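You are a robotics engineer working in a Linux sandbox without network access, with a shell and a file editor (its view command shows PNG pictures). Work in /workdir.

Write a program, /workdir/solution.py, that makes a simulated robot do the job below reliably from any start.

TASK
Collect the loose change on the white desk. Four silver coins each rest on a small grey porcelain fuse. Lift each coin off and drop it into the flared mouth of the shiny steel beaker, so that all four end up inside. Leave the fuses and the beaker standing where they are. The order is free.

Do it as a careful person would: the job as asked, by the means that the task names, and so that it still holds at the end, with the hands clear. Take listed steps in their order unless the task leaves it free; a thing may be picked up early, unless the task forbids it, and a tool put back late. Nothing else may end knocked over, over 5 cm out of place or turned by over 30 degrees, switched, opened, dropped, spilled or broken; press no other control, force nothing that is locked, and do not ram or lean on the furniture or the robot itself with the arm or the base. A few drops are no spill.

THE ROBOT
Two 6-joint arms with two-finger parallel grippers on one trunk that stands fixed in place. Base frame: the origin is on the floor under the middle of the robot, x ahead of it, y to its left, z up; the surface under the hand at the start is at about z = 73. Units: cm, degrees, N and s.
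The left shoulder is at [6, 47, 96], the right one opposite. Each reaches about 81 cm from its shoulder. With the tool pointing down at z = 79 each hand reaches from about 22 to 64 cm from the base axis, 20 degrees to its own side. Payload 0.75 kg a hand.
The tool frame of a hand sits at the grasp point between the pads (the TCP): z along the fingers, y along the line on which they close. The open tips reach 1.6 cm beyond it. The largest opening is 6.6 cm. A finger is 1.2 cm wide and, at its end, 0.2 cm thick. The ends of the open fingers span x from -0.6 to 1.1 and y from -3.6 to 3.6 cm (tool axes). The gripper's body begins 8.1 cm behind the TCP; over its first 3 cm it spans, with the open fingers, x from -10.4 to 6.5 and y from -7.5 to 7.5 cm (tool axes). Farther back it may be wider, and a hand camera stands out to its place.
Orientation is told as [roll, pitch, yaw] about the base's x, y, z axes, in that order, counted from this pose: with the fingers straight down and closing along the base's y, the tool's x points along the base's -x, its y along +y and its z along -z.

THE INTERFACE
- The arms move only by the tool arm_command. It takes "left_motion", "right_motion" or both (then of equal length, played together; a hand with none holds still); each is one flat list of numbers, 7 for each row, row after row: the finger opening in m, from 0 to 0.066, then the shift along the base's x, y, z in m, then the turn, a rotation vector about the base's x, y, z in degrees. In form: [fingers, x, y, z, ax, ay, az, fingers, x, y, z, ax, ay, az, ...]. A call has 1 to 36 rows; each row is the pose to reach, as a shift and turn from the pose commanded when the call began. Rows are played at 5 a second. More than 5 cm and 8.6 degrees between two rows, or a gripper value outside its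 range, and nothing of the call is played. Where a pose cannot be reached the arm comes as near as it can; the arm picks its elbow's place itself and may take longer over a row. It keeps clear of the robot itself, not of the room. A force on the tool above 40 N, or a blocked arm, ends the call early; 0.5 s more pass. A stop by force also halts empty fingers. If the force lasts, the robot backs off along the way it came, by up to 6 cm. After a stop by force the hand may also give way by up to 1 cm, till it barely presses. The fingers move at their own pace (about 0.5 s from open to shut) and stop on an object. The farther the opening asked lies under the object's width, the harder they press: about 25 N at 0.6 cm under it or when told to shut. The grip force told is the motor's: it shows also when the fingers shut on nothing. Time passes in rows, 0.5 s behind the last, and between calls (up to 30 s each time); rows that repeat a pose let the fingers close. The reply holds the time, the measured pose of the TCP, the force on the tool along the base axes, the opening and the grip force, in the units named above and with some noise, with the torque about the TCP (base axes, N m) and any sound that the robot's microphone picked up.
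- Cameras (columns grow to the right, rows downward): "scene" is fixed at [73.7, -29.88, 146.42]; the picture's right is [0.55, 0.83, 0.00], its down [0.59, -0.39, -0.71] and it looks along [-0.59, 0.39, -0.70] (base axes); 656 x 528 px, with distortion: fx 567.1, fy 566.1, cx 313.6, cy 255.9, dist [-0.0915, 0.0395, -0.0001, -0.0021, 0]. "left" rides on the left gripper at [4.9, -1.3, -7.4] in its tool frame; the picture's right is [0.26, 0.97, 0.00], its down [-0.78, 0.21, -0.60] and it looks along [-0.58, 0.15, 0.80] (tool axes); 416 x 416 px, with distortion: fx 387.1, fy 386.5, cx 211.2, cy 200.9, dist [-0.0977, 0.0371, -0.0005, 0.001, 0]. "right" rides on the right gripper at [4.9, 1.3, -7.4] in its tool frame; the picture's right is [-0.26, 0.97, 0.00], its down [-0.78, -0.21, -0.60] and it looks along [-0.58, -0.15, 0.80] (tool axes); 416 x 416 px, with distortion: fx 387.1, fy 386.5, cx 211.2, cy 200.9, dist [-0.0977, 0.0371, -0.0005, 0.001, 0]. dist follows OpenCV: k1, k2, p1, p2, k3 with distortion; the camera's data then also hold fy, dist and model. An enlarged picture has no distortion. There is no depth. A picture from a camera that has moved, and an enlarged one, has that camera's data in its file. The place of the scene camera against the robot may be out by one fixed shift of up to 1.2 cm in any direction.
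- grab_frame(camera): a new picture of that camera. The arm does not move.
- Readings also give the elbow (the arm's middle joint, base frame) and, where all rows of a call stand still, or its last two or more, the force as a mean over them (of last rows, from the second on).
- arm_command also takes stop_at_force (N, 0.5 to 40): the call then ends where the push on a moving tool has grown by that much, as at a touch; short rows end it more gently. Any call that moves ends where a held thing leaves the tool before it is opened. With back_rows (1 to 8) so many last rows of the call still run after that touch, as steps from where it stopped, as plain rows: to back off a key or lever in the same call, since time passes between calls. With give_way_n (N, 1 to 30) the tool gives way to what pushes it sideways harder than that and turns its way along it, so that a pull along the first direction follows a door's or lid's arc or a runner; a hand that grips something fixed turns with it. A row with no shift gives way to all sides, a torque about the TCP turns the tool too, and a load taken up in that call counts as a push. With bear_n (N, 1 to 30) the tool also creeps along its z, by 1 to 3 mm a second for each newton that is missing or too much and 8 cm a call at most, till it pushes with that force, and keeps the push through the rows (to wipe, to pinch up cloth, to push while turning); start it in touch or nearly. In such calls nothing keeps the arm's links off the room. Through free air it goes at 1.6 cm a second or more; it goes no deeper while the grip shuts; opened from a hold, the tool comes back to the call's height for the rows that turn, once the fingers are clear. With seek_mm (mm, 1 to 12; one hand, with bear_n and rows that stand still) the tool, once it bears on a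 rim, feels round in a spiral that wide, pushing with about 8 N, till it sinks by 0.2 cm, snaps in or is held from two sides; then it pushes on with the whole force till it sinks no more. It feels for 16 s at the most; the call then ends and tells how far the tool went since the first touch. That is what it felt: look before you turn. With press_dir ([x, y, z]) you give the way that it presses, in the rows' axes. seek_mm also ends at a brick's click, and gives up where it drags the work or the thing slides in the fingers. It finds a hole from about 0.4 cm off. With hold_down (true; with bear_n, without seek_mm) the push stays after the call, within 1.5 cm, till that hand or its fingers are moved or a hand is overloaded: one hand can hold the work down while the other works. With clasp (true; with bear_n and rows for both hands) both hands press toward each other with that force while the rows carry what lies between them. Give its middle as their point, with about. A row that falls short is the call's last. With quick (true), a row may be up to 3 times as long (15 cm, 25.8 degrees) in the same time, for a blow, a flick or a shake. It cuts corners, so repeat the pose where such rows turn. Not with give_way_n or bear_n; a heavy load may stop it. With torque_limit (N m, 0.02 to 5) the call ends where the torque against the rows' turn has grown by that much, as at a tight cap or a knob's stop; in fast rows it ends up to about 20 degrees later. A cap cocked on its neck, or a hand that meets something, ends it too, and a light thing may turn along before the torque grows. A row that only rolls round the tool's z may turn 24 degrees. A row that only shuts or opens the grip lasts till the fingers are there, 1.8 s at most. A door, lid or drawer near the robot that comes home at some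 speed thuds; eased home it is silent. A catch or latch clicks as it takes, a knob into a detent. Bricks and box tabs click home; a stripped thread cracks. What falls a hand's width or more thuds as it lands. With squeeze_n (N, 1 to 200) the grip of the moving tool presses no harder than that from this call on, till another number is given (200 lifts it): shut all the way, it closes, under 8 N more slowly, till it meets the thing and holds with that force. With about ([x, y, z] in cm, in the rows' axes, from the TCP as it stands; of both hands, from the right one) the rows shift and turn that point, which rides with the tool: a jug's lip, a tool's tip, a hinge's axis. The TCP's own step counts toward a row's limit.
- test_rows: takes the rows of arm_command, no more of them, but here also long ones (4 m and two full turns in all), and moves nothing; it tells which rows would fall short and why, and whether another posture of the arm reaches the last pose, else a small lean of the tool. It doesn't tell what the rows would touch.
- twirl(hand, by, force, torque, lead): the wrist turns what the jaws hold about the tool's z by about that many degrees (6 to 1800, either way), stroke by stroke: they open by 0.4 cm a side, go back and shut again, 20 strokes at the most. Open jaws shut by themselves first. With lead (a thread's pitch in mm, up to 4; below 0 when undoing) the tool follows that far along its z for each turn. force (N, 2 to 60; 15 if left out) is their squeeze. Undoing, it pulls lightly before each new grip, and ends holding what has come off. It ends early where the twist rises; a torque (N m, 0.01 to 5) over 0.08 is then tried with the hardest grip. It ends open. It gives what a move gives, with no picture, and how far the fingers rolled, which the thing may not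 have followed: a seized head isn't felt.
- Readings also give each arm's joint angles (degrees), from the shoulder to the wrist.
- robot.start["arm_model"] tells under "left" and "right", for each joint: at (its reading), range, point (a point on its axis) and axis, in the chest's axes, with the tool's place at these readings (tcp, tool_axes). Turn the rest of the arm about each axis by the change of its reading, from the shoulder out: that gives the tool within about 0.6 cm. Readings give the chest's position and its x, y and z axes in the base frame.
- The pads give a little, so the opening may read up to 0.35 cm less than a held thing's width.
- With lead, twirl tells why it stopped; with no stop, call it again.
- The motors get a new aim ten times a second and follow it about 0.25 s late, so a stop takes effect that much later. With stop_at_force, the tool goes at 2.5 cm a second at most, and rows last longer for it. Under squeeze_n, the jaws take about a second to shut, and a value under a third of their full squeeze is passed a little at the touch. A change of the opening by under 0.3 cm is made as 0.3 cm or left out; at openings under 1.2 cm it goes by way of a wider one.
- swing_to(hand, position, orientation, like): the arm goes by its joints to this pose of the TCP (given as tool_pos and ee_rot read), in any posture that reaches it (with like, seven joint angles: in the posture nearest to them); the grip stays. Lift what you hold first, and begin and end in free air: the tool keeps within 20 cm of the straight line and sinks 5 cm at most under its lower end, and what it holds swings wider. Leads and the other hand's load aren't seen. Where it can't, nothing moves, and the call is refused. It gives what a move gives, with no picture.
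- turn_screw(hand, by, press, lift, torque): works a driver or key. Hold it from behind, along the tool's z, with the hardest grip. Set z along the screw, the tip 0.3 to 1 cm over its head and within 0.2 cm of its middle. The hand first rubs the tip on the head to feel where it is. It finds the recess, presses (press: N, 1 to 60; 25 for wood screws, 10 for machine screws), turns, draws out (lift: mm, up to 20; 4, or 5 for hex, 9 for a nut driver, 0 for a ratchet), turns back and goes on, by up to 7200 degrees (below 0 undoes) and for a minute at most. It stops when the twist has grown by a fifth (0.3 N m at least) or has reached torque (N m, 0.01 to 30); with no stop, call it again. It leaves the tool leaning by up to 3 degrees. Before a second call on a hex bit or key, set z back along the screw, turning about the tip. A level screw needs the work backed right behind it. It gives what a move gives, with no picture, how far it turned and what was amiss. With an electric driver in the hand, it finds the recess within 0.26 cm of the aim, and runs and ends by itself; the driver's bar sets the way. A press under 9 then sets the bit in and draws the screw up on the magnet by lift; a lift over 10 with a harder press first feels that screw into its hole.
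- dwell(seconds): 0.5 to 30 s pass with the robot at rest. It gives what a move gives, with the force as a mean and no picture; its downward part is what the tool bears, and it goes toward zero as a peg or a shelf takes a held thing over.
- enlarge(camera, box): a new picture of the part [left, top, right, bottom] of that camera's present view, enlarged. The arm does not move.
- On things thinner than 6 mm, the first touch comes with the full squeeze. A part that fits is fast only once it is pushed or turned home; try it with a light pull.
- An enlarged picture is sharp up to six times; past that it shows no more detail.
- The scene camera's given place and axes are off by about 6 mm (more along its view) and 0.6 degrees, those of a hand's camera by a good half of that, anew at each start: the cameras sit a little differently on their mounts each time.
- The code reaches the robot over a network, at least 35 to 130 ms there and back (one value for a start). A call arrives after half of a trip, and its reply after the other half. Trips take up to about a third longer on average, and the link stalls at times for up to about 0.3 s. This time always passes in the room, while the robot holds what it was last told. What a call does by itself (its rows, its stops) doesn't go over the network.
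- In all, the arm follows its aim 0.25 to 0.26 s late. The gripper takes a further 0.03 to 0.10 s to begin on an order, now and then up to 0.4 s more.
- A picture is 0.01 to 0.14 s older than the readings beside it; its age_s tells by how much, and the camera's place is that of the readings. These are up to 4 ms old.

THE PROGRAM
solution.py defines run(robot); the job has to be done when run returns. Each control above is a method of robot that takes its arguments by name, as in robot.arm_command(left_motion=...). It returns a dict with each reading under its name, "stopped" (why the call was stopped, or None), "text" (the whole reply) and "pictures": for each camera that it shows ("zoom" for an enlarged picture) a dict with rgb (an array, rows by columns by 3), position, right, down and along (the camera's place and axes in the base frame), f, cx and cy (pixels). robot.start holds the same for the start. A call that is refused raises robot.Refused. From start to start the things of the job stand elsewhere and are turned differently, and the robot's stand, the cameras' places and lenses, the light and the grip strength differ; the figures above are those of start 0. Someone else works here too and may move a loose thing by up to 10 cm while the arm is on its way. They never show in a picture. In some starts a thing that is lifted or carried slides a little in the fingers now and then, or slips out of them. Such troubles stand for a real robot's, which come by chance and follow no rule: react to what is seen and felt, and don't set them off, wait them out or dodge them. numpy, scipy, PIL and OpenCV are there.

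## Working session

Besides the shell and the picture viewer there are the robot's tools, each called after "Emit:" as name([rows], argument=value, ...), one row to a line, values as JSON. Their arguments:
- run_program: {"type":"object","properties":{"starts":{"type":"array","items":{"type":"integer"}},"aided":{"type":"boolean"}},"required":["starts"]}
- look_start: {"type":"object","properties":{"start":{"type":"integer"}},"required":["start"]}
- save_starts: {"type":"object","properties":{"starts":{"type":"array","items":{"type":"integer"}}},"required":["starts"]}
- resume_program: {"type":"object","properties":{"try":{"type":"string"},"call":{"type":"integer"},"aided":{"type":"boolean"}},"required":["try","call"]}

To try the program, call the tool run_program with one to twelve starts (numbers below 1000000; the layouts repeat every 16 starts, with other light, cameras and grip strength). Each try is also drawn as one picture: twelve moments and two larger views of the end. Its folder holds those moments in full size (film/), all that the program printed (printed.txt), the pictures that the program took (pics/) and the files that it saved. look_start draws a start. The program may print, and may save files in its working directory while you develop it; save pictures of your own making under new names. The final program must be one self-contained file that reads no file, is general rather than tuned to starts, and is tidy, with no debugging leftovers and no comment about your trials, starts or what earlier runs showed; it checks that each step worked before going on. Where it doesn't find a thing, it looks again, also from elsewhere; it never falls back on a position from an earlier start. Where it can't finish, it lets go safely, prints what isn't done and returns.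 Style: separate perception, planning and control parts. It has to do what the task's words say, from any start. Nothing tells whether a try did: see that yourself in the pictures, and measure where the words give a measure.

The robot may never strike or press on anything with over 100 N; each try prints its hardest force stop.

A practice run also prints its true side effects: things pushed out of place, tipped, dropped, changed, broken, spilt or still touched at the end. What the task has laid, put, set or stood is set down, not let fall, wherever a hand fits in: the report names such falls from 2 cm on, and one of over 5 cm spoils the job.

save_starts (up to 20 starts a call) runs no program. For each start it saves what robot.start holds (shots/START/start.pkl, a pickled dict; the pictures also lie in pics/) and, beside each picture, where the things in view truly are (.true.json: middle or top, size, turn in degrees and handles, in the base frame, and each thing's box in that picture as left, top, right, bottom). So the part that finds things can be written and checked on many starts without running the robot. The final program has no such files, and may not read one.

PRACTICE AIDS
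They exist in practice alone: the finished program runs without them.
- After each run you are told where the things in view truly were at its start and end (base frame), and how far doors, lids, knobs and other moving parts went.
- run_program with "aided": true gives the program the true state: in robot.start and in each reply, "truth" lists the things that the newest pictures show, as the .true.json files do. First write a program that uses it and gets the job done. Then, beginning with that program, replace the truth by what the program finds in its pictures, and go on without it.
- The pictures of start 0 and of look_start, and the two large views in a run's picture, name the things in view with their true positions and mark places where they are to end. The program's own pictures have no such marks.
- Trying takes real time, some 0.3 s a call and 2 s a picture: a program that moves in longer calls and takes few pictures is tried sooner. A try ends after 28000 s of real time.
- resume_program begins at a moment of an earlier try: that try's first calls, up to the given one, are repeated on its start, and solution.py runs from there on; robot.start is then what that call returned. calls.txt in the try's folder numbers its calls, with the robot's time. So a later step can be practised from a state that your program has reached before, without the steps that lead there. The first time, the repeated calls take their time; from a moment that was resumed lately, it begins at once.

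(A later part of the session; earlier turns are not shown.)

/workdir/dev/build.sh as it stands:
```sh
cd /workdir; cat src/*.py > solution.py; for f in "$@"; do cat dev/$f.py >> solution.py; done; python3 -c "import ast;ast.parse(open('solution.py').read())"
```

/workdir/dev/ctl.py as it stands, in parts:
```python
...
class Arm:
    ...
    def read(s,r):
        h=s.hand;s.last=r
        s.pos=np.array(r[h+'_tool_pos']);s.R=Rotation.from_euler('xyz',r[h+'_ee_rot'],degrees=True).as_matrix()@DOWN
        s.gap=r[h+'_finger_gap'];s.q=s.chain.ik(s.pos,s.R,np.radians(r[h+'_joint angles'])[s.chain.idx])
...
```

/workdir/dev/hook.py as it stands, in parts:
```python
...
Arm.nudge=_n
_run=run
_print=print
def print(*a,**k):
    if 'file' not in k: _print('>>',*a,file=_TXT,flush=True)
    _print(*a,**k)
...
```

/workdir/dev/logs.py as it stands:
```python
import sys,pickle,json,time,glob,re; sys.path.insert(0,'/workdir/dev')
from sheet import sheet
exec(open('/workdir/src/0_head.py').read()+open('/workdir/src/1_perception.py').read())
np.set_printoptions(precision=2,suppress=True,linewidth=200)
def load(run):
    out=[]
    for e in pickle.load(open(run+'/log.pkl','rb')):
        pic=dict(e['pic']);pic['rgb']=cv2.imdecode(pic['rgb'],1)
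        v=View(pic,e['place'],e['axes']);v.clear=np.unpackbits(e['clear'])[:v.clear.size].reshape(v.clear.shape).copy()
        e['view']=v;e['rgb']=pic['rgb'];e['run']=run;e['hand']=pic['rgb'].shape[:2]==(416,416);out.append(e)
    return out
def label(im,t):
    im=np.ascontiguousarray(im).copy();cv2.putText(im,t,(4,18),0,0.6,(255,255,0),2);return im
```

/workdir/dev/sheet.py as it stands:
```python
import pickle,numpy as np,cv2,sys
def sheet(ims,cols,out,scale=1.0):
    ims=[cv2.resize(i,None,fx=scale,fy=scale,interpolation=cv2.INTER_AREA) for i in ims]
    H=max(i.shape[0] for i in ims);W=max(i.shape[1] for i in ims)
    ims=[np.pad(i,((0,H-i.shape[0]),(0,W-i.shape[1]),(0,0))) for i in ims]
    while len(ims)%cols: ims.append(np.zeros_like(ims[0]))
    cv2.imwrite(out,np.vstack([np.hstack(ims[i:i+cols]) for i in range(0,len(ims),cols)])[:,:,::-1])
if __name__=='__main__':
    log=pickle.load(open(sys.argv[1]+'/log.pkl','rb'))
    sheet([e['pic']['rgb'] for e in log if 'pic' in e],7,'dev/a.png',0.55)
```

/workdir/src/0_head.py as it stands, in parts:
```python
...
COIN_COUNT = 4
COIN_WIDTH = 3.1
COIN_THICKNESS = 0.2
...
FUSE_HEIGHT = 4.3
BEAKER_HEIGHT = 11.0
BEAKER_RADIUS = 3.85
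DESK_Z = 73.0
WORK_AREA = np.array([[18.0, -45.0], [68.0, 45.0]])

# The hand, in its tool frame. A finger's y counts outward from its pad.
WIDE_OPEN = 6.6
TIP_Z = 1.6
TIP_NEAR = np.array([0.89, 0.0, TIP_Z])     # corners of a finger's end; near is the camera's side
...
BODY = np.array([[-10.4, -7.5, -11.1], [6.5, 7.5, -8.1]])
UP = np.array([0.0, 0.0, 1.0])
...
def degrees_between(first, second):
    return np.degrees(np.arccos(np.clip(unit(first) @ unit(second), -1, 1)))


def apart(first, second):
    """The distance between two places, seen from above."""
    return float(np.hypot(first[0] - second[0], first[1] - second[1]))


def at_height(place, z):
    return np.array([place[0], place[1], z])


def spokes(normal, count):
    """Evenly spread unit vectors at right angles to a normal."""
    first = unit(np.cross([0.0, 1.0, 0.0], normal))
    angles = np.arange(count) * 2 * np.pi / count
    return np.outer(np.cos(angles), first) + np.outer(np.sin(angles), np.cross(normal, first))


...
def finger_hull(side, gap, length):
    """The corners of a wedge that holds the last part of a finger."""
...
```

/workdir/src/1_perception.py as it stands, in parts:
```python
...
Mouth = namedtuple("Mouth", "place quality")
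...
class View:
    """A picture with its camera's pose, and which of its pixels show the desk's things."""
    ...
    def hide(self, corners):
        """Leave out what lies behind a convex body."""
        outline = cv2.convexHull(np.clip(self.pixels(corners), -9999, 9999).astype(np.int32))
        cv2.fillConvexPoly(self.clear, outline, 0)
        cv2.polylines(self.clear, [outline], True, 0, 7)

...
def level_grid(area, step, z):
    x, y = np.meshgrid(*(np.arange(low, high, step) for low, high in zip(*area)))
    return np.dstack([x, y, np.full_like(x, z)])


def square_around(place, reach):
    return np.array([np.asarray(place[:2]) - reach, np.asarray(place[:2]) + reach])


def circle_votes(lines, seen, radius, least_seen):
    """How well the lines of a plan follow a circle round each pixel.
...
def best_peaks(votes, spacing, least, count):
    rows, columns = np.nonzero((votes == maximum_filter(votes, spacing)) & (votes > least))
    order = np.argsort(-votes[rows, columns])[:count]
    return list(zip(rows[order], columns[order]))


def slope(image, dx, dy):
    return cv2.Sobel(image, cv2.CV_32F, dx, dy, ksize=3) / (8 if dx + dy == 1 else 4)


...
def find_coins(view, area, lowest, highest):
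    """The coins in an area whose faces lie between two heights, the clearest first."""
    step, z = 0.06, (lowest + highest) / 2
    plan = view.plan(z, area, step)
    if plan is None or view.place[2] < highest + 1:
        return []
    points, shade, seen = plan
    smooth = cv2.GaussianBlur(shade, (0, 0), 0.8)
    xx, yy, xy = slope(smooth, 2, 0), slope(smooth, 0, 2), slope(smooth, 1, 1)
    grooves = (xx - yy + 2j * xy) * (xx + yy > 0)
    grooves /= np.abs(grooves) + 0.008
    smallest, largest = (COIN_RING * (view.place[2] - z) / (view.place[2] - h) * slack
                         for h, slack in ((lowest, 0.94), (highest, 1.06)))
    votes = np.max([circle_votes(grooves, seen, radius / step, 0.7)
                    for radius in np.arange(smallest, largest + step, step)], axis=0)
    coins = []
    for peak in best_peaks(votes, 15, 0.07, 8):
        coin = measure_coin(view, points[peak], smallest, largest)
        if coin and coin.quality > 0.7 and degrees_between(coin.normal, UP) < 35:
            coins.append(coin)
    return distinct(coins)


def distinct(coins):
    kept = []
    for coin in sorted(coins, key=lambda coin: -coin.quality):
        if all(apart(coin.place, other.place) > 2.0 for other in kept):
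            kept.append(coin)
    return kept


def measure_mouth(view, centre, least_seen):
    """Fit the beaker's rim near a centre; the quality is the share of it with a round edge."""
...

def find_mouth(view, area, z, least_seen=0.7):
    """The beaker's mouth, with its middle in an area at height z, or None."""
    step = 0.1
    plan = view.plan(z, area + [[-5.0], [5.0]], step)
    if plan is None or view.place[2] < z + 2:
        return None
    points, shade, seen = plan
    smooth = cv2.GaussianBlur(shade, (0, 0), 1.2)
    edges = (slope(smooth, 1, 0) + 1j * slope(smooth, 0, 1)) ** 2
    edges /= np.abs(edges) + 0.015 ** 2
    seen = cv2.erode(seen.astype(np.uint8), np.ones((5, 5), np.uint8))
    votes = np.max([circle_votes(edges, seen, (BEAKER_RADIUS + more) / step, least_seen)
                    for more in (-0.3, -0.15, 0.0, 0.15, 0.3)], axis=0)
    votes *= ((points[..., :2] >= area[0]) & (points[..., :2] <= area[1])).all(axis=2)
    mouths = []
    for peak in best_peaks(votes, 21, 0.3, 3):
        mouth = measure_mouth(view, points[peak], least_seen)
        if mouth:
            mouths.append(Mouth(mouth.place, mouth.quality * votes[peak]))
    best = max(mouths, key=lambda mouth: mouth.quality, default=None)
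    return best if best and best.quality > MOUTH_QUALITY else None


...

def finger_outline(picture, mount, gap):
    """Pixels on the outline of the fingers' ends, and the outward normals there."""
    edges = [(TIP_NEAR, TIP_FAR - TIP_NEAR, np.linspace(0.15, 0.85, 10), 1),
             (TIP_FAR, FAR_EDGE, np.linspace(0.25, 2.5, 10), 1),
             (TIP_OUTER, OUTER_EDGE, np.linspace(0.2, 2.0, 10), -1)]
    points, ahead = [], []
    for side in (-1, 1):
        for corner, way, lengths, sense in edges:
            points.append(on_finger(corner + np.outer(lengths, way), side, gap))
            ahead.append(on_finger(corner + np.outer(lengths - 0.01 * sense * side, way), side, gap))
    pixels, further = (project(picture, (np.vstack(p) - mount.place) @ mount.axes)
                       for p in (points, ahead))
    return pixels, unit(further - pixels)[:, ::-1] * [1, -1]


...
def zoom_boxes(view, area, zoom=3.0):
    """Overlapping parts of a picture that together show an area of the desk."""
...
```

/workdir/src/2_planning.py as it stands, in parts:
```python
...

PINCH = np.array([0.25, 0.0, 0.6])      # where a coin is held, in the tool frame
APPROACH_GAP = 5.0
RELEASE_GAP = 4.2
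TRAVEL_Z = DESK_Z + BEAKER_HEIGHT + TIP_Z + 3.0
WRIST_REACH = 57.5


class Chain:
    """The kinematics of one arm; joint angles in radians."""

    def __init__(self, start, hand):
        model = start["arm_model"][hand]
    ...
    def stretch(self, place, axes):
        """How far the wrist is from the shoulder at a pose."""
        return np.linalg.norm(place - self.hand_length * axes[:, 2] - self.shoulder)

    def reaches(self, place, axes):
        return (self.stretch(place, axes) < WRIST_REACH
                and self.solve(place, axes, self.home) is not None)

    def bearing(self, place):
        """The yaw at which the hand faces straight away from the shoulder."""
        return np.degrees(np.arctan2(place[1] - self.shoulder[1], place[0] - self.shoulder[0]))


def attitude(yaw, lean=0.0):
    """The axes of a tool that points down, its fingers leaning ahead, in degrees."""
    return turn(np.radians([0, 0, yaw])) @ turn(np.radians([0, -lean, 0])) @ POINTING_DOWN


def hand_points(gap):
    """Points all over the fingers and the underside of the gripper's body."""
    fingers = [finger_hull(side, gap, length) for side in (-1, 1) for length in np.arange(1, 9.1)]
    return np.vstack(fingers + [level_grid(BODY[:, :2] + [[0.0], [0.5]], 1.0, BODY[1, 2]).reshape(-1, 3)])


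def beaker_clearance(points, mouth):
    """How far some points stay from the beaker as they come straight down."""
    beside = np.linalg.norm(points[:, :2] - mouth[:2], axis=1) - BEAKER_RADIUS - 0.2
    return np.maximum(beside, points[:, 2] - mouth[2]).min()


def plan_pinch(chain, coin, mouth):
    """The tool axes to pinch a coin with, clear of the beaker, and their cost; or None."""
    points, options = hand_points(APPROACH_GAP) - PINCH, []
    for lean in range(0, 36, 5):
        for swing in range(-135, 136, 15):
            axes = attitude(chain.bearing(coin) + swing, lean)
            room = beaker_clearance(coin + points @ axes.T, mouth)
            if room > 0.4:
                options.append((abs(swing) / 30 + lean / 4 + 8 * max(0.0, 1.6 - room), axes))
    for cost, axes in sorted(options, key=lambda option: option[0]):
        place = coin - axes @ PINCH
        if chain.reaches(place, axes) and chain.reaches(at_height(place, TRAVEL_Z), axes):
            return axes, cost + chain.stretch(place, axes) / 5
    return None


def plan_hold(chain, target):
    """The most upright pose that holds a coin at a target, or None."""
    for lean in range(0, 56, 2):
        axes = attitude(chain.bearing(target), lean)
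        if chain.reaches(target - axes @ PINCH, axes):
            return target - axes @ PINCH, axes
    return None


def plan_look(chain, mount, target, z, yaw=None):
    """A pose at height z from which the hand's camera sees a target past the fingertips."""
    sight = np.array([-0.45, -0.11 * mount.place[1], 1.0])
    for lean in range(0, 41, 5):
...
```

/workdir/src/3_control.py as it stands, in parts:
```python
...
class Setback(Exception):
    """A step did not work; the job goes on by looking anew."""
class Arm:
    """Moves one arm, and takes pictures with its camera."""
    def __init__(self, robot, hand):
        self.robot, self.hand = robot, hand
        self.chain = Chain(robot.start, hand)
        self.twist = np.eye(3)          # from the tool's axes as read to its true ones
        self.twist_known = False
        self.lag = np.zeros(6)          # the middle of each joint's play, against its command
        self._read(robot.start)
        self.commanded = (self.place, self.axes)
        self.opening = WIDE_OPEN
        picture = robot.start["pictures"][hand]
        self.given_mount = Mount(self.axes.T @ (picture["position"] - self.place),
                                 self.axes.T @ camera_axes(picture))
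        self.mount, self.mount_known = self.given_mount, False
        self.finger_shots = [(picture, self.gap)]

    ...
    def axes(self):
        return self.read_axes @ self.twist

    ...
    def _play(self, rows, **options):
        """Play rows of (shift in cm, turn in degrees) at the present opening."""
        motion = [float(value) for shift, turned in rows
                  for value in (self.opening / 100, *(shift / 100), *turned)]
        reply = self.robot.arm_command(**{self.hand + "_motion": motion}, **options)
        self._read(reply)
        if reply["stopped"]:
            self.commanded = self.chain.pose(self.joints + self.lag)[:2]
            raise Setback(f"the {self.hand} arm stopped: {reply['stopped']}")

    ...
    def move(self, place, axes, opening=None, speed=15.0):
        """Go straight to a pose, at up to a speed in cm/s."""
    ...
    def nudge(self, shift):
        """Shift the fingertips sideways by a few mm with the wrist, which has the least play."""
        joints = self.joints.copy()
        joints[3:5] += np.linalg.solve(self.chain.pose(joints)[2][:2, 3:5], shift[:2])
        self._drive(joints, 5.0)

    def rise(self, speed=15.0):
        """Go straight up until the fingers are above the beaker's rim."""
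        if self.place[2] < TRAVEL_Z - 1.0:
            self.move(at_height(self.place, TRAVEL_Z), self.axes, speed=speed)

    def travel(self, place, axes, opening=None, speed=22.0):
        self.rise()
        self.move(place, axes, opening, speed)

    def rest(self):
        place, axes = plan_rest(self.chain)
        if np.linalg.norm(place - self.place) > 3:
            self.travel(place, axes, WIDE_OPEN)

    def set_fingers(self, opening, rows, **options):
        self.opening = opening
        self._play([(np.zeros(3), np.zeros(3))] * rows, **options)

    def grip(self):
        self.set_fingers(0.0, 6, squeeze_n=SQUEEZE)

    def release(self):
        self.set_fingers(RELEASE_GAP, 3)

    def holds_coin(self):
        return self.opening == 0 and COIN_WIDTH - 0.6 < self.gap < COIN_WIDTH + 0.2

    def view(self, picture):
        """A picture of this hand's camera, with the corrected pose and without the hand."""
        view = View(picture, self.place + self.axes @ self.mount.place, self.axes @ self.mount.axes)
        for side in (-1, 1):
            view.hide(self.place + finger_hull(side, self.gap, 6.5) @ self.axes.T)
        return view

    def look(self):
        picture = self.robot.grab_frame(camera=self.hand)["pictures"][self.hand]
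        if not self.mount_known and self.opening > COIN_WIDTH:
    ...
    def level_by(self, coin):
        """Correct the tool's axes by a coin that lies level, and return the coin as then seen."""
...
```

View /workdir/dev/a.png

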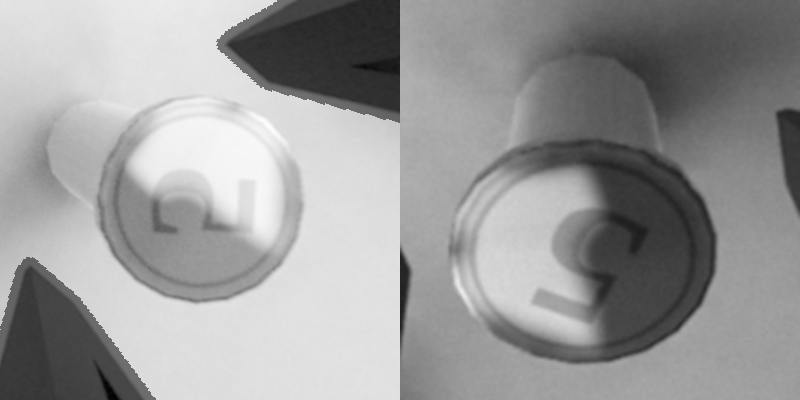

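```bash
cd /workdir/dev; cat >> logs.py <<'EOF'
def truth(run):
    st=int(re.search(r'start(\d+)',run).group(1))%16
    T={}
    for f in glob.glob(f'/workdir/shots/{st}/pics/000_*.true.json'):
        for o in json.load(open(f))['things']:
            T[(o['name'],tuple(np.round(o['centre'],1)))]=np.array(o['centre'])
    B=[v for k,v in T.items() if 'beaker' in k[0]][0]
    C=[v for k,v in T.items() if k[0]=='coin']
    return B,np.array(C)
EOF
cat > t4.py <<'EOF'
from logs import *
import logs
om=logs.measure_coin
got=[]
def m(*a):
    r=om(*a)
    if r:got.append(r)
    return r
logs.measure_coin=m
T=[];F=[]
for r in sorted(glob.glob(sys.argv[1])):
    B,C=truth(r)
    for e in load(r):
        if e['fn']!='find_coins':continue
        got.clear();find_coins(e['view'],*e['args'])
        for c in got:
            d=np.linalg.norm(C-c.place,axis=1).min()
            (T if d<3 else F).append((r[-8:],e['n'],e['hand'],c.place,round(c.quality,2),round(degrees_between(c.normal,UP)),round(d,1)))
print(len(T),'true; low ones:');[print(*t) for t in T if t[4]<0.85]
print(len(F),'false');[print(*t) for t in F if t[4]>0.45]
EOF
time python3 t4.py '/workdir/runs/00[67]_start*'
```

```text
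205 true; low ones:
6_start0 76 True [38.19 21.4  76.45] 0.41 36 1.4
6_start0 79 True [38.59 21.47 75.42] 0.34 22 2.1
6_start0 79 True [40.44 23.8  77.37] 0.4 13 2.3
6_start0 81 True [37.15 23.69 78.11] 0.42 19 2.6
7_start1 20 True [ 43.92 -23.31  77.67] 0.75 0 0.4
7_start1 22 True [ 43.94 -23.31  77.64] 0.8 0 0.4
7_start1 74 True [43.41 17.99 77.5 ] 0.36 39 1.2
7_start1 80 True [43.09 19.65 77.04] 0.31 32 2.8
_start11 16 True [ 38.37 -13.38  75.71] 0.36 45 1.8
_start11 19 True [ 38.1  -13.63  78.05] 0.3 40 1.3
_start11 50 True [32.55 19.53 77.49] 0.36 38 0.7
_start11 69 True [37.99 27.13 77.94] 0.47 41 1.2
7_start3 20 True [ 44.08 -18.7   77.53] 0.73 0 0.7
7_start3 22 True [ 44.07 -18.7   77.51] 0.83 0 0.7
7_start3 51 True [39.12 13.3  79.35] 0.33 24 2.4
7_start3 74 True [45.49 20.18 77.29] 0.36 10 2.4
7_start4 70 True [37.31 11.41 76.85] 0.33 18 2.6
7_start4 82 True [45.05 14.86 77.92] 0.28 16 2.4
7_start4 84 True [42.22 19.12 77.99] 0.36 16 2.8
7_start5 20 True [ 39.1  -18.19  77.45] 0.66 0 0.2
7_start5 65 True [36.08 21.92 77.74] 0.34 31 2.9
7_start5 95 False [33.76 15.08 75.88] 0.41 36 2.0
7_start7 65 True [33.07 18.96 77.55] 0.84 0 0.2
7_start7 67 True [33.08 18.93 77.49] 0.78 0 0.1
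7_start7 111 False [39.83 27.4  75.1 ] 0.42 6 2.5
385 false
6_start0 4 False [27.94 19.16 63.61] 0.52 8 15.6
6_start0 4 False [35.73 26.59 66.13] 0.61 23 12.6
6_start0 5 False [35.35 27.15 65.15] 0.58 10 13.8
6_start0 7 False [31.03 -9.34 69.51] 0.48 35 8.2
6_start0 8 False [30.46 16.51 68.28] 0.52 15 9.8
6_start0 9 False [35.81 26.47 66.28] 0.53 23 12.4
6_start0 11 False [28.7  -8.22 64.98] 0.52 7 13.3
6_start0 98 False [35.64 26.73 65.91] 0.53 20 12.9
6_start0 99 False [35.8  26.47 66.23] 0.48 62 12.4
6_start0 101 False [29.19 -8.45 66.08] 0.5 29 12.0
6_start0 102 False [27.9  19.17 63.54] 0.53 8 15.6
6_start0 103 False [35.54 26.87 65.62] 0.53 15 13.2
6_start0 105 False [28.73 -8.23 65.1 ] 0.53 12 13.1
7_start1 2 False [ 55.99 -22.95  79.37] 0.47 6 12.1
7_start1 3 False [ 42.11 -28.55  67.83] 0.53 6 11.2
7_start1 6 False [35.4   6.05 67.5 ] 0.56 9 10.7
7_start1 6 False [ 34.97 -21.35  66.32] 0.53 5 13.1
7_start1 7 False [35.45  6.11 67.61] 0.62 9 10.5
7_start1 8 False [26.28 22.12 80.58] 0.5 12 17.9
7_start1 10 False [35.31  5.91 67.25] 0.58 8 10.9
7_start1 10 False [41.89 14.6  67.  ] 0.62 6 10.9
7_start1 11 False [43.16 16.77 71.34] 0.48 22 6.1
7_start1 11 False [35.8   6.69 68.6 ] 0.52 19 9.4
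7_start1 11 False [17.73 13.65 67.52] 0.47 12 23.0
7_start1 12 False [21.3  18.28 73.19] 0.47 10 19.6
7_start1 90 False [ 56.09 -22.19  79.94] 0.52 7 12.4
7_start1 91 False [ 42.61 -26.64  69.54] 0.5 8 8.8
7_start1 91 False [ 37.87 -13.82  73.85] 0.47 14 3.7
7_start1 94 False [32.84  1.92 64.97] 0.59 6 15.2
7_start1 94 False [35.18  5.72 66.86] 0.56 2 11.4
7_start1 94 False [ 35.9  -18.88  68.79] 0.48 7 9.7
7_start1 95 False [33.67  3.19 66.65] 0.53 12 13.0
7_start1 95 False [35.32  5.89 67.24] 0.52 8 11.0
7_start1 96 False [18.62 18.62 69.27] 0.48 21 23.1
7_start1 98 False [33.11  2.34 65.57] 0.64 3 14.4
7_start1 98 False [41.77 14.38 66.63] 0.52 8 11.3
7_start1 98 False [35.47  6.17 67.7 ] 0.59 12 10.4
7_start1 99 False [40.53 12.19 66.13] 0.53 13 12.0
7_start1 99 False [35.11  5.63 66.73] 0.5 5 11.6
7_start1 99 False [42.08 14.9  67.75] 0.55 19 10.1
7_start1 99 False [23.32 18.66 75.88] 0.47 11 17.6
7_start1 100 False [22.44 24.36 74.89] 0.48 6 22.0
_start11 96 False [43.15 13.36 65.05] 0.5 6 17.0
_start11 96 False [44.01 24.94 70.47] 0.47 7 8.8
7_start3 3 False [41.38 32.07 63.9 ] 0.58 6 17.0
7_start3 3 False [35.1  21.9  65.23] 0.48 6 14.8
7_start3 4 False [41.96 30.28 65.75] 0.52 12 14.4
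7_start3 5 False [ 14.89 -14.23  70.02] 0.48 6 24.6
7_start3 6 False [34.81 -4.55 65.04] 0.64 9 13.9
7_start3 7 False [34.81 -4.56 65.09] 0.66 13 13.8
7_start3 7 False [34.97 22.21 64.9 ] 0.59 7 15.3
7_start3 8 False [41.45 31.85 64.11] 0.59 7 16.7
7_start3 9 False [ 25.92 -18.63  79.  ] 0.47 4 14.9
7_start3 10 False [34.83 -4.56 65.15] 0.61 50 13.8
7_start3 10 False [ 41.1  -13.07  64.12] 0.64 12 14.0
7_start3 11 False [34.69 -4.39 64.76] 0.61 12 14.2
7_start3 11 False [ 41.45 -13.56  65.27] 0.66 40 13.1
7_start3 92 False [41.73 31.01 65.02] 0.56 10 15.5
7_start3 92 False [35.07 21.97 65.19] 0.53 7 14.9
7_start3 93 False [42.06 29.98 66.06] 0.47 13 14.0
7_start3 94 False [ 24.38 -21.25  76.56] 0.47 11 17.7
7_start3 95 False [35.08 -4.9  65.77] 0.58 17 13.0
7_start3 96 False [35.87 -5.98 67.78] 0.53 34 10.6
7_start3 96 False [35.2  21.71 65.51] 0.55 10 14.5
7_start3 96 False [41.82 30.77 65.22] 0.48 9 15.2
7_start3 97 False [41.51 31.65 64.33] 0.66 8 16.4
7_start3 98 False [ 20.73 -20.8   70.79] 0.5 8 21.4
7_start3 99 False [34.7  -4.39 64.75] 0.56 58 14.2
7_start3 99 False [ 42.45 -14.9   68.32] 0.52 33 9.7
7_start3 100 False [34.65 -4.33 64.67] 0.58 13 14.3
7_start3 100 False [ 41.6  -13.74  65.7 ] 0.55 39 12.7
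7_start4 4 False [33.35 15.21 67.05] 0.52 9 12.9
7_start4 4 False [40.44 22.9  68.24] 0.55 15 11.5
7_start4 5 False [40.18 23.43 67.71] 0.52 12 12.2
7_start4 7 False [ 32.99 -10.7   66.12] 0.48 13 13.1
7_start4 11 False [ 39.62 -19.45  65.78] 0.59 11 12.6
7_start4 11 False [ 32.84 -10.54  65.77] 0.52 7 13.5
7_start4 37 True [ 38.34 -15.53  73.61] 0.5 31 3.8
7_start4 96 False [33.12 15.58 66.67] 0.48 8 13.5
7_start4 96 False [39.59 24.72 66.51] 0.53 9 14.1
7_start4 97 False [40.07 23.69 67.47] 0.52 11 12.6
7_start4 99 False [ 32.84 -10.55  65.81] 0.48 9 13.4
7_start4 103 False [ 33.19 -10.9   66.4 ] 0.5 10 12.7
7_start5 3 False [36.68 29.32 64.2 ] 0.67 13 15.3
7_start5 3 False [30.08 20.43 64.24] 0.66 15 14.9
7_start5 4 False [36.8  29.07 64.56] 0.7 13 14.8
7_start5 6 False [30.21 -6.19 64.49] 0.58 21 13.7
7_start5 7 False [29.93 20.66 63.71] 0.66 8 15.5
7_start5 7 False [36.57 29.55 63.7 ] 0.61 6 15.8
7_start5 7 False [51.7   3.32 74.62] 0.48 5 21.7
7_start5 8 False [36.66 29.35 64.14] 0.64 14 15.3
7_start5 10 False [ 38.02 -15.65  68.41] 0.61 27 9.3
7_start5 10 False [31.08 -6.79 66.78] 0.56 28 11.3
7_start5 11 False [50.8  17.79 72.34] 0.55 5 13.5
7_start5 12 False [54.83 21.43 70.05] 0.47 31 17.5
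7_start5 91 False [36.64 29.39 64.14] 0.58 16 15.4
7_start5 91 False [29.93 20.63 63.8 ] 0.59 9 15.4
7_start5 91 False [41.05 20.2  79.91] 0.47 46 3.7
7_start5 92 False [36.9  28.84 64.96] 0.59 56 14.4
7_start5 92 False [37.34 27.97 68.91] 0.47 34 10.5
7_start5 94 False [31.41 -7.03 70.08] 0.47 27 8.1
7_start5 94 False [32.26 -7.6  69.87] 0.59 31 7.9
7_start5 95 False [35.48 31.98 63.48] 0.53 10 17.5
7_start5 95 False [30.03 20.51 64.02] 0.56 10 15.2
7_start5 95 False [36.91 28.84 64.97] 0.59 19 14.3
7_start5 96 False [36.92 28.8  65.04] 0.56 53 14.3
7_start5 96 False [38.8  24.89 73.26] 0.48 41 5.1
7_start5 98 False [29.8  -5.93 66.3 ] 0.53 12 12.3
7_start5 98 False [30.08 -6.1  64.11] 0.62 15 14.2
7_start5 98 False [ 37.33 -15.27  66.15] 0.61 26 11.7
7_start7 105 False [36.57 -8.31 71.41] 0.54 16 7.7
7_start7 105 False [ 50.04 -23.63  64.69] 0.61 4 19.9
7_start7 107 False [42.17 14.87 65.75] 0.47 5 15.4
7_start7 107 False [49.17 24.28 65.91] 0.56 7 15.6
7_start7 108 False [41.36 15.24 66.62] 0.62 7 14.2
7_start7 109 False [ 44.21 -18.08  70.51] 0.47 4 10.0
7_start7 109 False [ 43.18 -14.37  64.35] 0.52 9 13.8
7_start7 111 False [42.1  14.91 65.83] 0.53 4 15.3
7_start7 112 False [39.19 16.3  68.95] 0.58 7 10.8
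real	1m42.320s
user	1m38.792s
sys	0m3.159s
```

```bash
cd /workdir/dev; cat > t5.py <<'EOF'
from logs import *
import logs
logs.MOUTH_QUALITY=0.0
om=logs.measure_mouth;got=[]
def m(*a):
    r=om(*a)
    if r:got.append(round(r.quality,2))
    return r
logs.measure_mouth=m
for r in sorted(glob.glob('/workdir/runs/00[67]_start*')):
    B,C=truth(r)
    for e in load(r):
        if e['fn']!='find_mouth' or not e['hand']:continue
        v=e['view']
        c=v.place+v.axes@np.array([0,-0.12,1])*9.3
        cs=find_coins(v,square_around(c,3),c[2]-1.5,c[2]+1.5)
        if cs: v.hide(cs[0].place+1.7*spokes(cs[0].normal,12))
        got.clear();b=find_mouth(v,*e['args'])
        print(r[-7:],e['n'],len(cs),b and ((b.place-B)[:2],round(b.quality,2)),got)
EOF
python3 t5.py
```

```text
_start0 27 1 (array([0.05, 0.26]), np.float64(0.96)) [np.float64(1.0), np.float64(0.58)]
_start0 46 1 (array([-0.03,  0.18]), np.float64(0.95)) [np.float64(1.0), np.float64(0.73)]
_start0 68 1 (array([-0.51, -0.99]), np.float64(0.84)) [np.float64(0.91)]
_start0 87 1 (array([-0.32, -0.95]), np.float64(0.87)) [np.float64(0.89), np.float64(0.42), np.float64(0.52)]
_start1 28 1 (array([-0.08, -0.38]), np.float64(0.57)) [np.float64(0.85), np.float64(0.49)]
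_start1 46 1 (array([-0.11, -0.31]), np.float64(0.47)) [np.float64(0.76), np.float64(0.54)]
_start1 63 1 (array([0.56, 0.73]), np.float64(0.81)) [np.float64(0.88)]
_start1 86 1 (array([0.45, 0.95]), np.float64(0.73)) [np.float64(0.85)]
start11 29 1 (array([ 0.21, -0.09]), np.float64(0.59)) [np.float64(0.71), np.float64(0.75)]
start11 43 0 (array([ 0.15, -0.18]), np.float64(0.45)) [np.float64(0.84), np.float64(0.68)]
start11 58 1 (array([-0.21, -0.39]), np.float64(0.82)) [np.float64(0.89)]
start11 79 1 (array([-0.14, -0.37]), np.float64(0.92)) [np.float64(0.96), np.float64(0.58), np.float64(0.49)]
_start3 28 1 (array([ 0.4 , -1.01]), np.float64(0.62)) [np.float64(0.89)]
_start3 44 1 (array([ 0.47, -1.08]), np.float64(0.56)) [np.float64(0.8), np.float64(0.67)]
_start3 61 1 (array([-0.01,  0.39]), np.float64(0.46)) [np.float64(0.76)]
_start3 82 1 (array([-0.06,  0.46]), np.float64(0.47)) [np.float64(0.71)]
_start4 29 1 (array([ 0.06, -0.32]), np.float64(0.86)) [np.float64(0.94)]
_start4 50 1 (array([ 0.02, -0.32]), np.float64(0.65)) [np.float64(0.85)]
_start4 76 1 (array([-0.13, -0.37]), np.float64(0.79)) [np.float64(0.84), np.float64(0.67), np.float64(0.68)]
_start4 90 1 (array([-0.1 , -0.41]), np.float64(0.87)) [np.float64(0.92), np.float64(0.67), np.float64(0.69)]
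_start5 35 1 (array([ 0.26, -0.22]), np.float64(0.88)) [np.float64(1.0), np.float64(0.71)]
_start5 57 1 (array([-0.26, -0.05]), np.float64(0.66)) [np.float64(0.89)]
_start5 78 1 (array([-0.22, -0.  ]), np.float64(0.65)) [np.float64(0.85)]
_start7 36 0 (array([0.05, 0.42]), np.float64(0.36)) [np.float64(0.76), np.float64(0.68), np.float64(0.81)]
_start7 56 0 (array([0.04, 0.35]), np.float64(0.35)) [np.float64(0.69), np.float64(0.65), np.float64(0.57)]
_start7 73 1 (array([ 0.19, -0.07]), np.float64(0.92)) [np.float64(1.0), np.float64(0.62), np.float64(0.67)]
_start7 94 1 (array([ 0.26, -0.07]), np.float64(0.83)) [np.float64(0.86), np.float64(0.62), np.float64(0.81)]
```

```bash
cd /workdir; cp -r src dev/src_v1; python3 - <<'EOF'
import re
p='src/0_head.py';s=open(p).read()
s=s.replace('''DESK_Z = 73.0
''','''DESK_Z = 73.0
RIM_Z = DESK_Z + BEAKER_HEIGHT
''')
open(p,'w').write(s)

p='src/1_perception.py';s=open(p).read()
s=s.replace('''        if coin and coin.quality > 0.7 and degrees_between(coin.normal, UP) < 35:
            coins.append(coin)
''','''        if (coin and coin.quality > 0.6 and degrees_between(coin.normal, UP) < 35
                and lowest - 1.0 < coin.place[2] < highest + 1.0):
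            coins.append(coin)
''')
a=s.index('def find_mouth');b=s.index('def finger_outline')
s=s[:a]+'''def find_mouth(view, expected=None):
    """The middle of the beaker's mouth, or None. Less of it need show where it is expected."""
    step = 0.1
    area, least_seen = (WORK_AREA, 0.65) if expected is None else (square_around(expected, 5), 0.3)
    plan = view.plan(RIM_Z, area + [[-5.0], [5.0]], step)
    if plan is None or view.place[2] < RIM_Z + 2:
        return None
    points, shade, seen = plan
    smooth = cv2.GaussianBlur(shade, (0, 0), 1.2)
    edges = (slope(smooth, 1, 0) + 1j * slope(smooth, 0, 1)) ** 2
    edges /= np.abs(edges) + 0.015 ** 2
    seen = cv2.erode(seen.astype(np.uint8), np.ones((5, 5), np.uint8))
    votes = np.max([circle_votes(edges, seen, (BEAKER_RADIUS + more) / step, least_seen)
                    for more in (-0.3, -0.15, 0.0, 0.15, 0.3)], axis=0)
    votes *= ((points[..., :2] >= area[0]) & (points[..., :2] <= area[1])).all(axis=2)
    best = Mouth(None, 0.0)
    for peak in best_peaks(votes, 21, 0.3, 3):
        mouth = measure_mouth(view, points[peak], least_seen)
        if mouth and mouth.quality * votes[peak] > best.quality:
            best = Mouth(mouth.place, mouth.quality * votes[peak])
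    foreseen = best.quality > 0.3 and expected is not None and apart(best.place, expected) < 1.5
    return best if foreseen or best.quality > 0.5 else None


'''+s[b:]
open(p,'w').write(s)

p='src/2_planning.py';s=open(p).read()
s=s.replace('''PINCH = np.array([0.25, 0.0, 0.6])      # where a coin is held, in the tool frame
APPROACH_GAP = 5.0
RELEASE_GAP = 4.2
TRAVEL_Z = DESK_Z + BEAKER_HEIGHT + TIP_Z + 3.0
WRIST_REACH = 57.5
''','''PINCH = np.array([0.25, 0.0, 0.6])      # where a coin is held, in the tool frame
APPROACH_GAP = 5.0
RELEASE_GAP = 4.2
DROP_Z = RIM_Z + 2.0
TRAVEL_Z = RIM_Z + TIP_Z + 3.0
SURVEY_Z = RIM_Z + 14.0
WRIST_REACH = 57.5

Obstacle = namedtuple("Obstacle", "top radius")     # an upright cylinder
Pinch = namedtuple("Pinch", "axes point cost")      # point: the coin's middle, in the tool frame
''')
a=s.index('def hand_points')
s=s[:a]+'''def hand_points(gap):
    """Points all over the fingers and the underside of the gripper's body."""
    fingers = [finger_hull(side, gap, length) for side in (-1, 1) for length in np.arange(1, 9.1)]
    underside = level_grid(BODY[:, :2] + [[0.0], [0.5]], 1.0, BODY[1, 2])
    return np.vstack(fingers + [underside.reshape(-1, 3)])


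def clearance(points, obstacle):
    """How far some points stay from an obstacle as they come straight down."""
    beside = np.linalg.norm(points[:, :2] - obstacle.top[:2], axis=1) - obstacle.radius
    return np.maximum(beside, points[:, 2] - obstacle.top[2]).min()


def middle_of(coin):
    return coin.place - COIN_THICKNESS / 2 * coin.normal


def on_fuse(coin):
    return coin.place[2] > DESK_Z + 0.6 * FUSE_HEIGHT


def pinch_point(coin, lean):
    """A coin with a free edge is taken well between the pads, any other with their lowest part."""
    if on_fuse(coin):
        return PINCH
    return TIP_NEAR - [0.15 if lean else 0.5, 0.0, COIN_THICKNESS / 2]


def plan_pinch(chain, coin, obstacles, swerve=0.0):
    """The best way to pinch a coin by its edge from above, or None.

    The hand is best turned by swerve degrees from facing away from its shoulder.
    """
    points, middle, options = hand_points(APPROACH_GAP), middle_of(coin), []
    for lean in range(0, 36, 5):
        point = pinch_point(coin, lean)
        for swing in range(-135, 136, 15):
            axes = attitude(chain.bearing(middle) + swing, lean)
            placed = middle + (points - point) @ axes.T
            room = min(clearance(placed, obstacle) for obstacle in obstacles)
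            askew = max(0.0, abs(axes[:, 1] @ coin.normal) - 0.08)
            if room > 0.4:
                cost = abs(swing - swerve) / 30 + lean / 4 + 8 * max(0.0, 1.6 - room) + 30 * askew
                options.append(Pinch(axes, point, cost))
    for axes, point, cost in sorted(options, key=lambda option: option.cost):
        place = middle - axes @ point
        if chain.reaches(place, axes) and chain.reaches(at_height(place, TRAVEL_Z), axes):
            return Pinch(axes, point, cost + chain.stretch(place, axes) / 5)
    return None


def plan_drop(chain, mouth):
    """The most upright pose that holds a coin just over the beaker's mouth, or None."""
    for lean in range(0, 56, 2):
        axes = attitude(chain.bearing(mouth), lean)
        place = at_height(mouth, DROP_Z) - axes @ PINCH
        if chain.reaches(place, axes) and chain.reaches(at_height(place, TRAVEL_Z), axes):
            return place, axes
    return None


def plan_look(chain, mount, target, z, swerve=0.0):
    """A pose at height z from which the hand's camera sees a target between the fingertips."""
    for lean in range(0, 46, 5):
        axes = attitude(chain.bearing(target) + swerve, lean)
        ray = axes @ (PINCH - mount.place)
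        place = target - axes @ PINCH - ray * (target[2] - z - (axes @ PINCH)[2]) / ray[2]
        if chain.reaches(place, axes):
            return place, axes
    return None


def plan_survey(chain, mount):
    """Poses from which a hand's camera looks over its side of the desk."""
    side = np.sign(chain.shoulder[1])
    poses = (plan_look(chain, mount, np.array([x, side * y, DESK_Z]), SURVEY_Z)
             for x, y in ((42, 28), (38, 14), (36, 0), (50, 4), (52, 20), (28, 14), (40, -14)))
    return [pose for pose in poses if pose]


def plan_rest(chain):
    """A pose off to the arm's own side."""
    place = chain.shoulder * [1, 0.92, 1] + [25.0, 0.0, 6.0]
    return place, attitude(chain.bearing(place))


'''
open(p,'w').write(s)

p='src/3_control.py';s=open(p).read()
s=s.replace('''        reply = self.robot.arm_command(**{self.hand + "_motion": motion}, **options)
''','''        try:
            reply = self.robot.arm_command(**{self.hand + "_motion": motion}, **options)
        except self.robot.Refused as refusal:
            raise Setback(f"the {self.hand} arm refused a move: {refusal}") from refusal
''')
s=s.replace('''    def travel(self, place, axes, opening=None, speed=22.0):
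        self.rise()
        self.move(place, axes, opening, speed)

    def rest(self):
        place, axes = plan_rest(self.chain)
        if np.linalg.norm(place - self.place) > 3:
            self.travel(place, axes, WIDE_OPEN)
''','''    def travel(self, pose, opening=None):
        """Go to a planned pose above everything on the desk."""
        if pose is None:
            raise Setback(f"the {self.hand} arm has no pose for its next step")
        self.rise()
        self.move(*pose, opening, 15.0 if self.holds_coin() else 22.0)

    def rest(self):
        pose = plan_rest(self.chain)
        if np.linalg.norm(pose[0] - self.place) > 3:
            self.travel(pose, None if self.holds_coin() else WIDE_OPEN)
''')
s=s.replace('''            view.hide(self.place + finger_hull(side, self.gap, 6.5) @ self.axes.T)
''','''            view.hide(self.place + finger_hull(side, self.gap, 6.5) @ self.axes.T)
        if self.holds_coin():
            edge = self.held_at + (COIN_WIDTH / 2 + 0.2) * spokes(UP, 12)
            view.hide(self.place + edge @ self.axes.T)
''')
s=s.replace('''        self.opening = WIDE_OPEN
        picture''','''        self.opening = WIDE_OPEN
        self.held_at = PINCH
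        picture''')
s=s.replace('''    def grip(self):
''','''    def grip(self, point):
        """Shut the fingers on a coin whose middle is at a point of the tool frame."""
        self.held_at = point
''')
open(p,'w').write(s)
EOF
cat > src/4_job.py <<'EOF'
# --------------------------------------------------------------------------------------- job

COIN_HEIGHTS = (DESK_Z - 0.8, DESK_Z + FUSE_HEIGHT + 1.2)
SWERVES = (0, 30, -30, 60, -60)     # each new try at a coin comes from another side
MOST_SETBACKS = 14


class Job:
    """Takes the coins to the beaker one by one, and looks anew whenever a step fails."""

    def __init__(self, robot):
        self.robot = robot
        self.arms = [Arm(robot, hand) for hand in ("right", "left")]
        self.mouth = None
        self.leads = []         # coins that were sighted and are still to be taken
        self.tried = []         # where a coin was tried for in vain
        self.fuses = []         # the tops of the fuses whose coins were taken
        self.origin = None      # the pose in which the held coin was taken
        self.delivered = 0

    # Searching

    def scene_view(self):
        return View(self.robot.grab_frame(camera="scene")["pictures"]["scene"])

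    def make_way(self, arm=None):
        for other in self.arms:
            if other is not arm:
                other.rest()

    def overviews(self, arms):
        """Views of the desk with their cameras' names: the scene's, then some by the hands."""
        self.make_way()
        yield "scene", self.scene_view()
        for arm in arms:
            self.make_way(arm)
            for pose in plan_survey(arm.chain, arm.mount):
                arm.travel(pose)
                yield arm.hand, arm.look()

    def tries_at(self, coin):
        return sum(apart(coin.place, place) < 2.5 for place in self.tried)

    def outside_beaker(self, coin):
        return self.mouth is None or apart(coin.place, self.mouth) > BEAKER_RADIUS

    def search_coins(self):
        """The coins outside the beaker; as long as some are missing, the hands help to look."""
        for camera, view in self.overviews(self.arms if self.delivered < COIN_COUNT else []):
            coins = []
            for box in zoom_boxes(view, WORK_AREA, 3.0 if camera == "scene" else 1.8):
                zoom = self.robot.enlarge(camera=camera, box=box)["pictures"]["zoom"]
                coins += find_coins(View(zoom), WORK_AREA, *COIN_HEIGHTS)
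            coins = [coin for coin in distinct(coins)
                     if self.outside_beaker(coin) and self.tries_at(coin) < len(SWERVES)]
            if coins:
                return sorted(coins, key=lambda coin: coin.place[1])
        return []

    def beaker_guesses(self, arm):
        if self.mouth is not None:
            yield self.mouth
        for _, view in self.overviews([arm]):
            mouth = find_mouth(view)
            if mouth:
                yield mouth.place

    def sight_beaker(self, arm):
        """Measure the beaker's mouth from close by, wherever it stands by now."""
        for guess in self.beaker_guesses(arm):
            self.make_way(arm)
            arm.travel(plan_look(arm.chain, arm.mount, guess, TRAVEL_Z + 0.5))
            mouth = find_mouth(arm.look(), guess)
            if mouth:
                self.mouth = mouth.place
                return
        raise Setback("the beaker is nowhere to be seen")

    def watch_beaker(self):
        """Take note if the scene camera shows the beaker in a new place."""
        mouth = find_mouth(self.scene_view())
        if mouth and (self.mouth is None or apart(mouth.place, self.mouth) > 2.5):
            self.mouth = mouth.place

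    def sight_coin(self, arm, coin, reach, depth):
        """Measure a coin anew, within a reach and a depth of where it was."""
        area, z = square_around(coin.place, reach + 2), coin.place[2]
        coins = [seen for seen in find_coins(arm.look(), area, z - depth, z + depth)
                 if self.outside_beaker(seen)]
        if not coins:
            raise Setback(f"no coin shows near {np.round(coin.place)}")
        return min(coins, key=lambda seen: apart(seen.place, coin.place))

    # Taking a coin

    def pinch_for(self, arm, coin, swerve):
        fuses = self.fuses + [lead.place for lead in self.leads if on_fuse(lead)]
        obstacles = [Obstacle(top, COIN_WIDTH / 2) for top in fuses
                     if not (on_fuse(coin) and apart(top, coin.place) < COIN_WIDTH)]
        obstacles.append(Obstacle(self.mouth, BEAKER_RADIUS + 0.2))
        return plan_pinch(arm.chain, coin, obstacles, swerve)

    def arm_for(self, coin):
        """The arm that takes a coin most easily and also reaches the beaker."""
        pinches = {arm: self.pinch_for(arm, coin, 0.0) for arm in self.arms
                   if plan_drop(arm.chain, self.mouth)}
        able = [arm for arm in pinches if pinches[arm]]
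        if not able:
            raise Setback(f"no arm can take the coin at {np.round(coin.place)} to the beaker")
        return min(able, key=lambda arm: pinches[arm].cost)

    def approach(self, arm, coin, swerve):
        """Bring the open fingers to 3 cm over a coin; gives the coin as measured, and the pinch."""
        self.make_way(arm)
        arm.travel(plan_look(arm.chain, arm.mount, coin.place, TRAVEL_Z, swerve / 2), WIDE_OPEN)
        coin = arm.level_by(self.sight_coin(arm, coin, 4.0, 3.0))
        self.watch_beaker()
        pinch = self.pinch_for(arm, coin, swerve)
        if pinch is None:
            raise Setback(f"no room to pinch the coin at {np.round(coin.place)}")
        place = middle_of(coin) - pinch.axes @ pinch.point
        arm.move(at_height(place, TRAVEL_Z), pinch.axes, APPROACH_GAP)
        arm.move(place + 3.0 * UP, pinch.axes, speed=10.0)
        coin = arm.level_by(self.sight_coin(arm, coin, 1.5, 1.0))
        if arm.mount is arm.given_mount:
            raise Setback(f"the {arm.hand} fingertips do not show clearly")
        return coin, pinch

    def straddle(self, arm, coin, pinch):
        """Bring the fingers to both sides of a coin, checking by eye; gives the coin's place."""
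        sink = 0.0 if on_fuse(coin) else 0.25
        height_slack = 0.4 if on_fuse(coin) else 0.07
        arm.move(middle_of(coin) - pinch.axes @ pinch.point - sink * UP, pinch.axes, speed=5.0)
        for tolerance in (0.1, 0.1, 0.1, 0.15, 0.2, 0.25):
            coin = self.sight_coin(arm, coin, 1.0, 0.6)
            miss = middle_of(coin) - arm.place - arm.axes @ pinch.point
            if abs(miss[2]) > height_slack or np.linalg.norm(miss[:2]) > 0.8:
                arm.move(arm.place + miss - sink * UP, arm.axes, speed=4.0)
            elif np.linalg.norm(miss[:2]) > tolerance:
                arm.nudge(miss)
            else:
                return coin
        raise Setback("the fingers do not settle round the coin")

    def pick(self, lead):
        swerve = SWERVES[self.tries_at(lead) % len(SWERVES)]
        self.tried.append(lead.place)
        arm = self.arm_for(lead)
        coin, pinch = self.approach(arm, lead, swerve)
        coin = self.straddle(arm, coin, pinch)
        self.origin = (arm.place, arm.axes)
        arm.grip(pinch.point)
        if not arm.holds_coin():
            arm.set_fingers(APPROACH_GAP, 3)
            raise Setback("the fingers did not close on the coin")
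        if on_fuse(coin):
            self.fuses.append(coin.place)
        arm.move(arm.place + 1.5 * UP, arm.axes, speed=4.0)
        arm.rise()
        if not arm.holds_coin():
            raise Setback("the coin slipped out as it was lifted")

    # Letting it go

    def deliver(self, arm):
        self.sight_beaker(arm)
        pose = plan_drop(arm.chain, self.mouth)
        if pose is None:
            self.put_back(arm)
            raise Setback(f"the beaker is out of the {arm.hand} arm's reach")
        arm.move(at_height(pose[0], TRAVEL_Z), pose[1], speed=10.0)
        arm.move(*pose, speed=6.0)
        mouth = find_mouth(arm.look(), self.mouth)
        if not mouth or apart(mouth.place, arm.place + arm.axes @ arm.held_at) > 1.3:
            raise Setback("the beaker is not right under the coin")
        if not arm.holds_coin():
            raise Setback("the coin slipped out on its way")
        arm.release()
        self.delivered += 1

    def put_back(self, arm):
        """Set a held coin down where it was taken."""
        place, axes = self.origin
        arm.travel((at_height(place, TRAVEL_Z), axes))
        arm.move(place + 2.0 * UP, axes, speed=8.0)
        arm.move(place, axes, speed=3.0)
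        arm.set_fingers(APPROACH_GAP, 3)

    # The whole

    def carrier(self):
        return next((arm for arm in self.arms if arm.holds_coin()), None)

    def step(self):
        """Do the next thing; False once no coin is left to be found."""
        if self.carrier():
            self.deliver(self.carrier())
        elif not self.leads:
            self.leads = self.search_coins()
            return bool(self.leads)
        elif self.mouth is None:
            self.watch_beaker()
            near = self.arms[self.mouth is not None and int(self.mouth[1] > 0)]
            self.sight_beaker(near)
        else:
            self.pick(self.leads.pop(0))
        return True

    def clear_hands(self):
        for _ in range(3):
            try:
                if self.carrier():
                    self.put_back(self.carrier())
                self.make_way()
                return
            except Setback as setback:
                print(f"While clearing the hands, {setback}.")

    def run(self):
        setbacks, working = 0, True
        while working and setbacks < MOST_SETBACKS:
            try:
                working = self.step()
            except Setback as setback:
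                setbacks += 1
                print(f"Trying anew: {setback}.")
        self.clear_hands()
        if self.delivered >= COIN_COUNT:
            print("Done: the coins are in the beaker.")
        else:
            print(f"Not done: {COIN_COUNT - self.delivered} of the coins did not get to the beaker.")


def run(robot):
    Job(robot).run()
EOF
sed -i 's/^_run=run/_run=run/' dev/hook.py; sh dev/build.sh hook; python3 -c "
import sys;sys.path.insert(0,'.');import os;os.chdir('/tmp');import importlib.util as u
s=u.spec_from_file_location('s','/workdir/solution.py');m=u.module_from_spec(s);s.loader.exec_module(m)
import pickle,numpy as np
for st in (0,7,11):
    start=pickle.load(open(f'/workdir/shots/{st}/start.pkl','rb'))
    class R: pass
    r=R();r.start=start
    for h in ('right','left'):
        a=m.Arm(r,h);print([p[0].round() for p in m.plan_survey(a.chain,a.mount)])
"
```

```text
[array([ 28., -31.,  98.]), array([ 26., -21.,  98.]), array([ 26., -10.,  98.]), array([ 38., -11.,  98.]), array([ 38., -24.,  98.]), array([ 17., -24.,  98.]), array([29.,  1., 98.])]
[array([28., 31., 98.]), array([25., 22., 98.]), array([25., 10., 98.]), array([37., 11., 98.]), array([38., 24., 98.]), array([17., 24., 98.]), array([28., -1., 98.])]
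[array([ 28., -31.,  98.]), array([ 26., -21.,  98.]), array([25., -9., 98.]), array([ 37., -11.,  98.]), array([ 38., -24.,  98.]), array([ 17., -23.,  98.]), array([28.,  1., 98.])]
[array([28., 31., 98.]), array([25., 21., 98.]), array([25., 10., 98.]), array([37., 11., 98.]), array([38., 24., 98.]), array([17., 23., 98.]), array([28., -1., 98.])]
[array([ 28., -31.,  98.]), array([ 26., -21.,  98.]), array([25., -9., 98.]), array([ 38., -11.,  98.]), array([ 38., -24.,  98.]), array([ 17., -23.,  98.]), array([28.,  1., 98.])]
[array([28., 31., 98.]), array([25., 21., 98.]), array([25., 10., 98.]), array([37., 11., 98.]), array([38., 24., 98.]), array([17., 24., 98.]), array([28., -1., 98.])]
```

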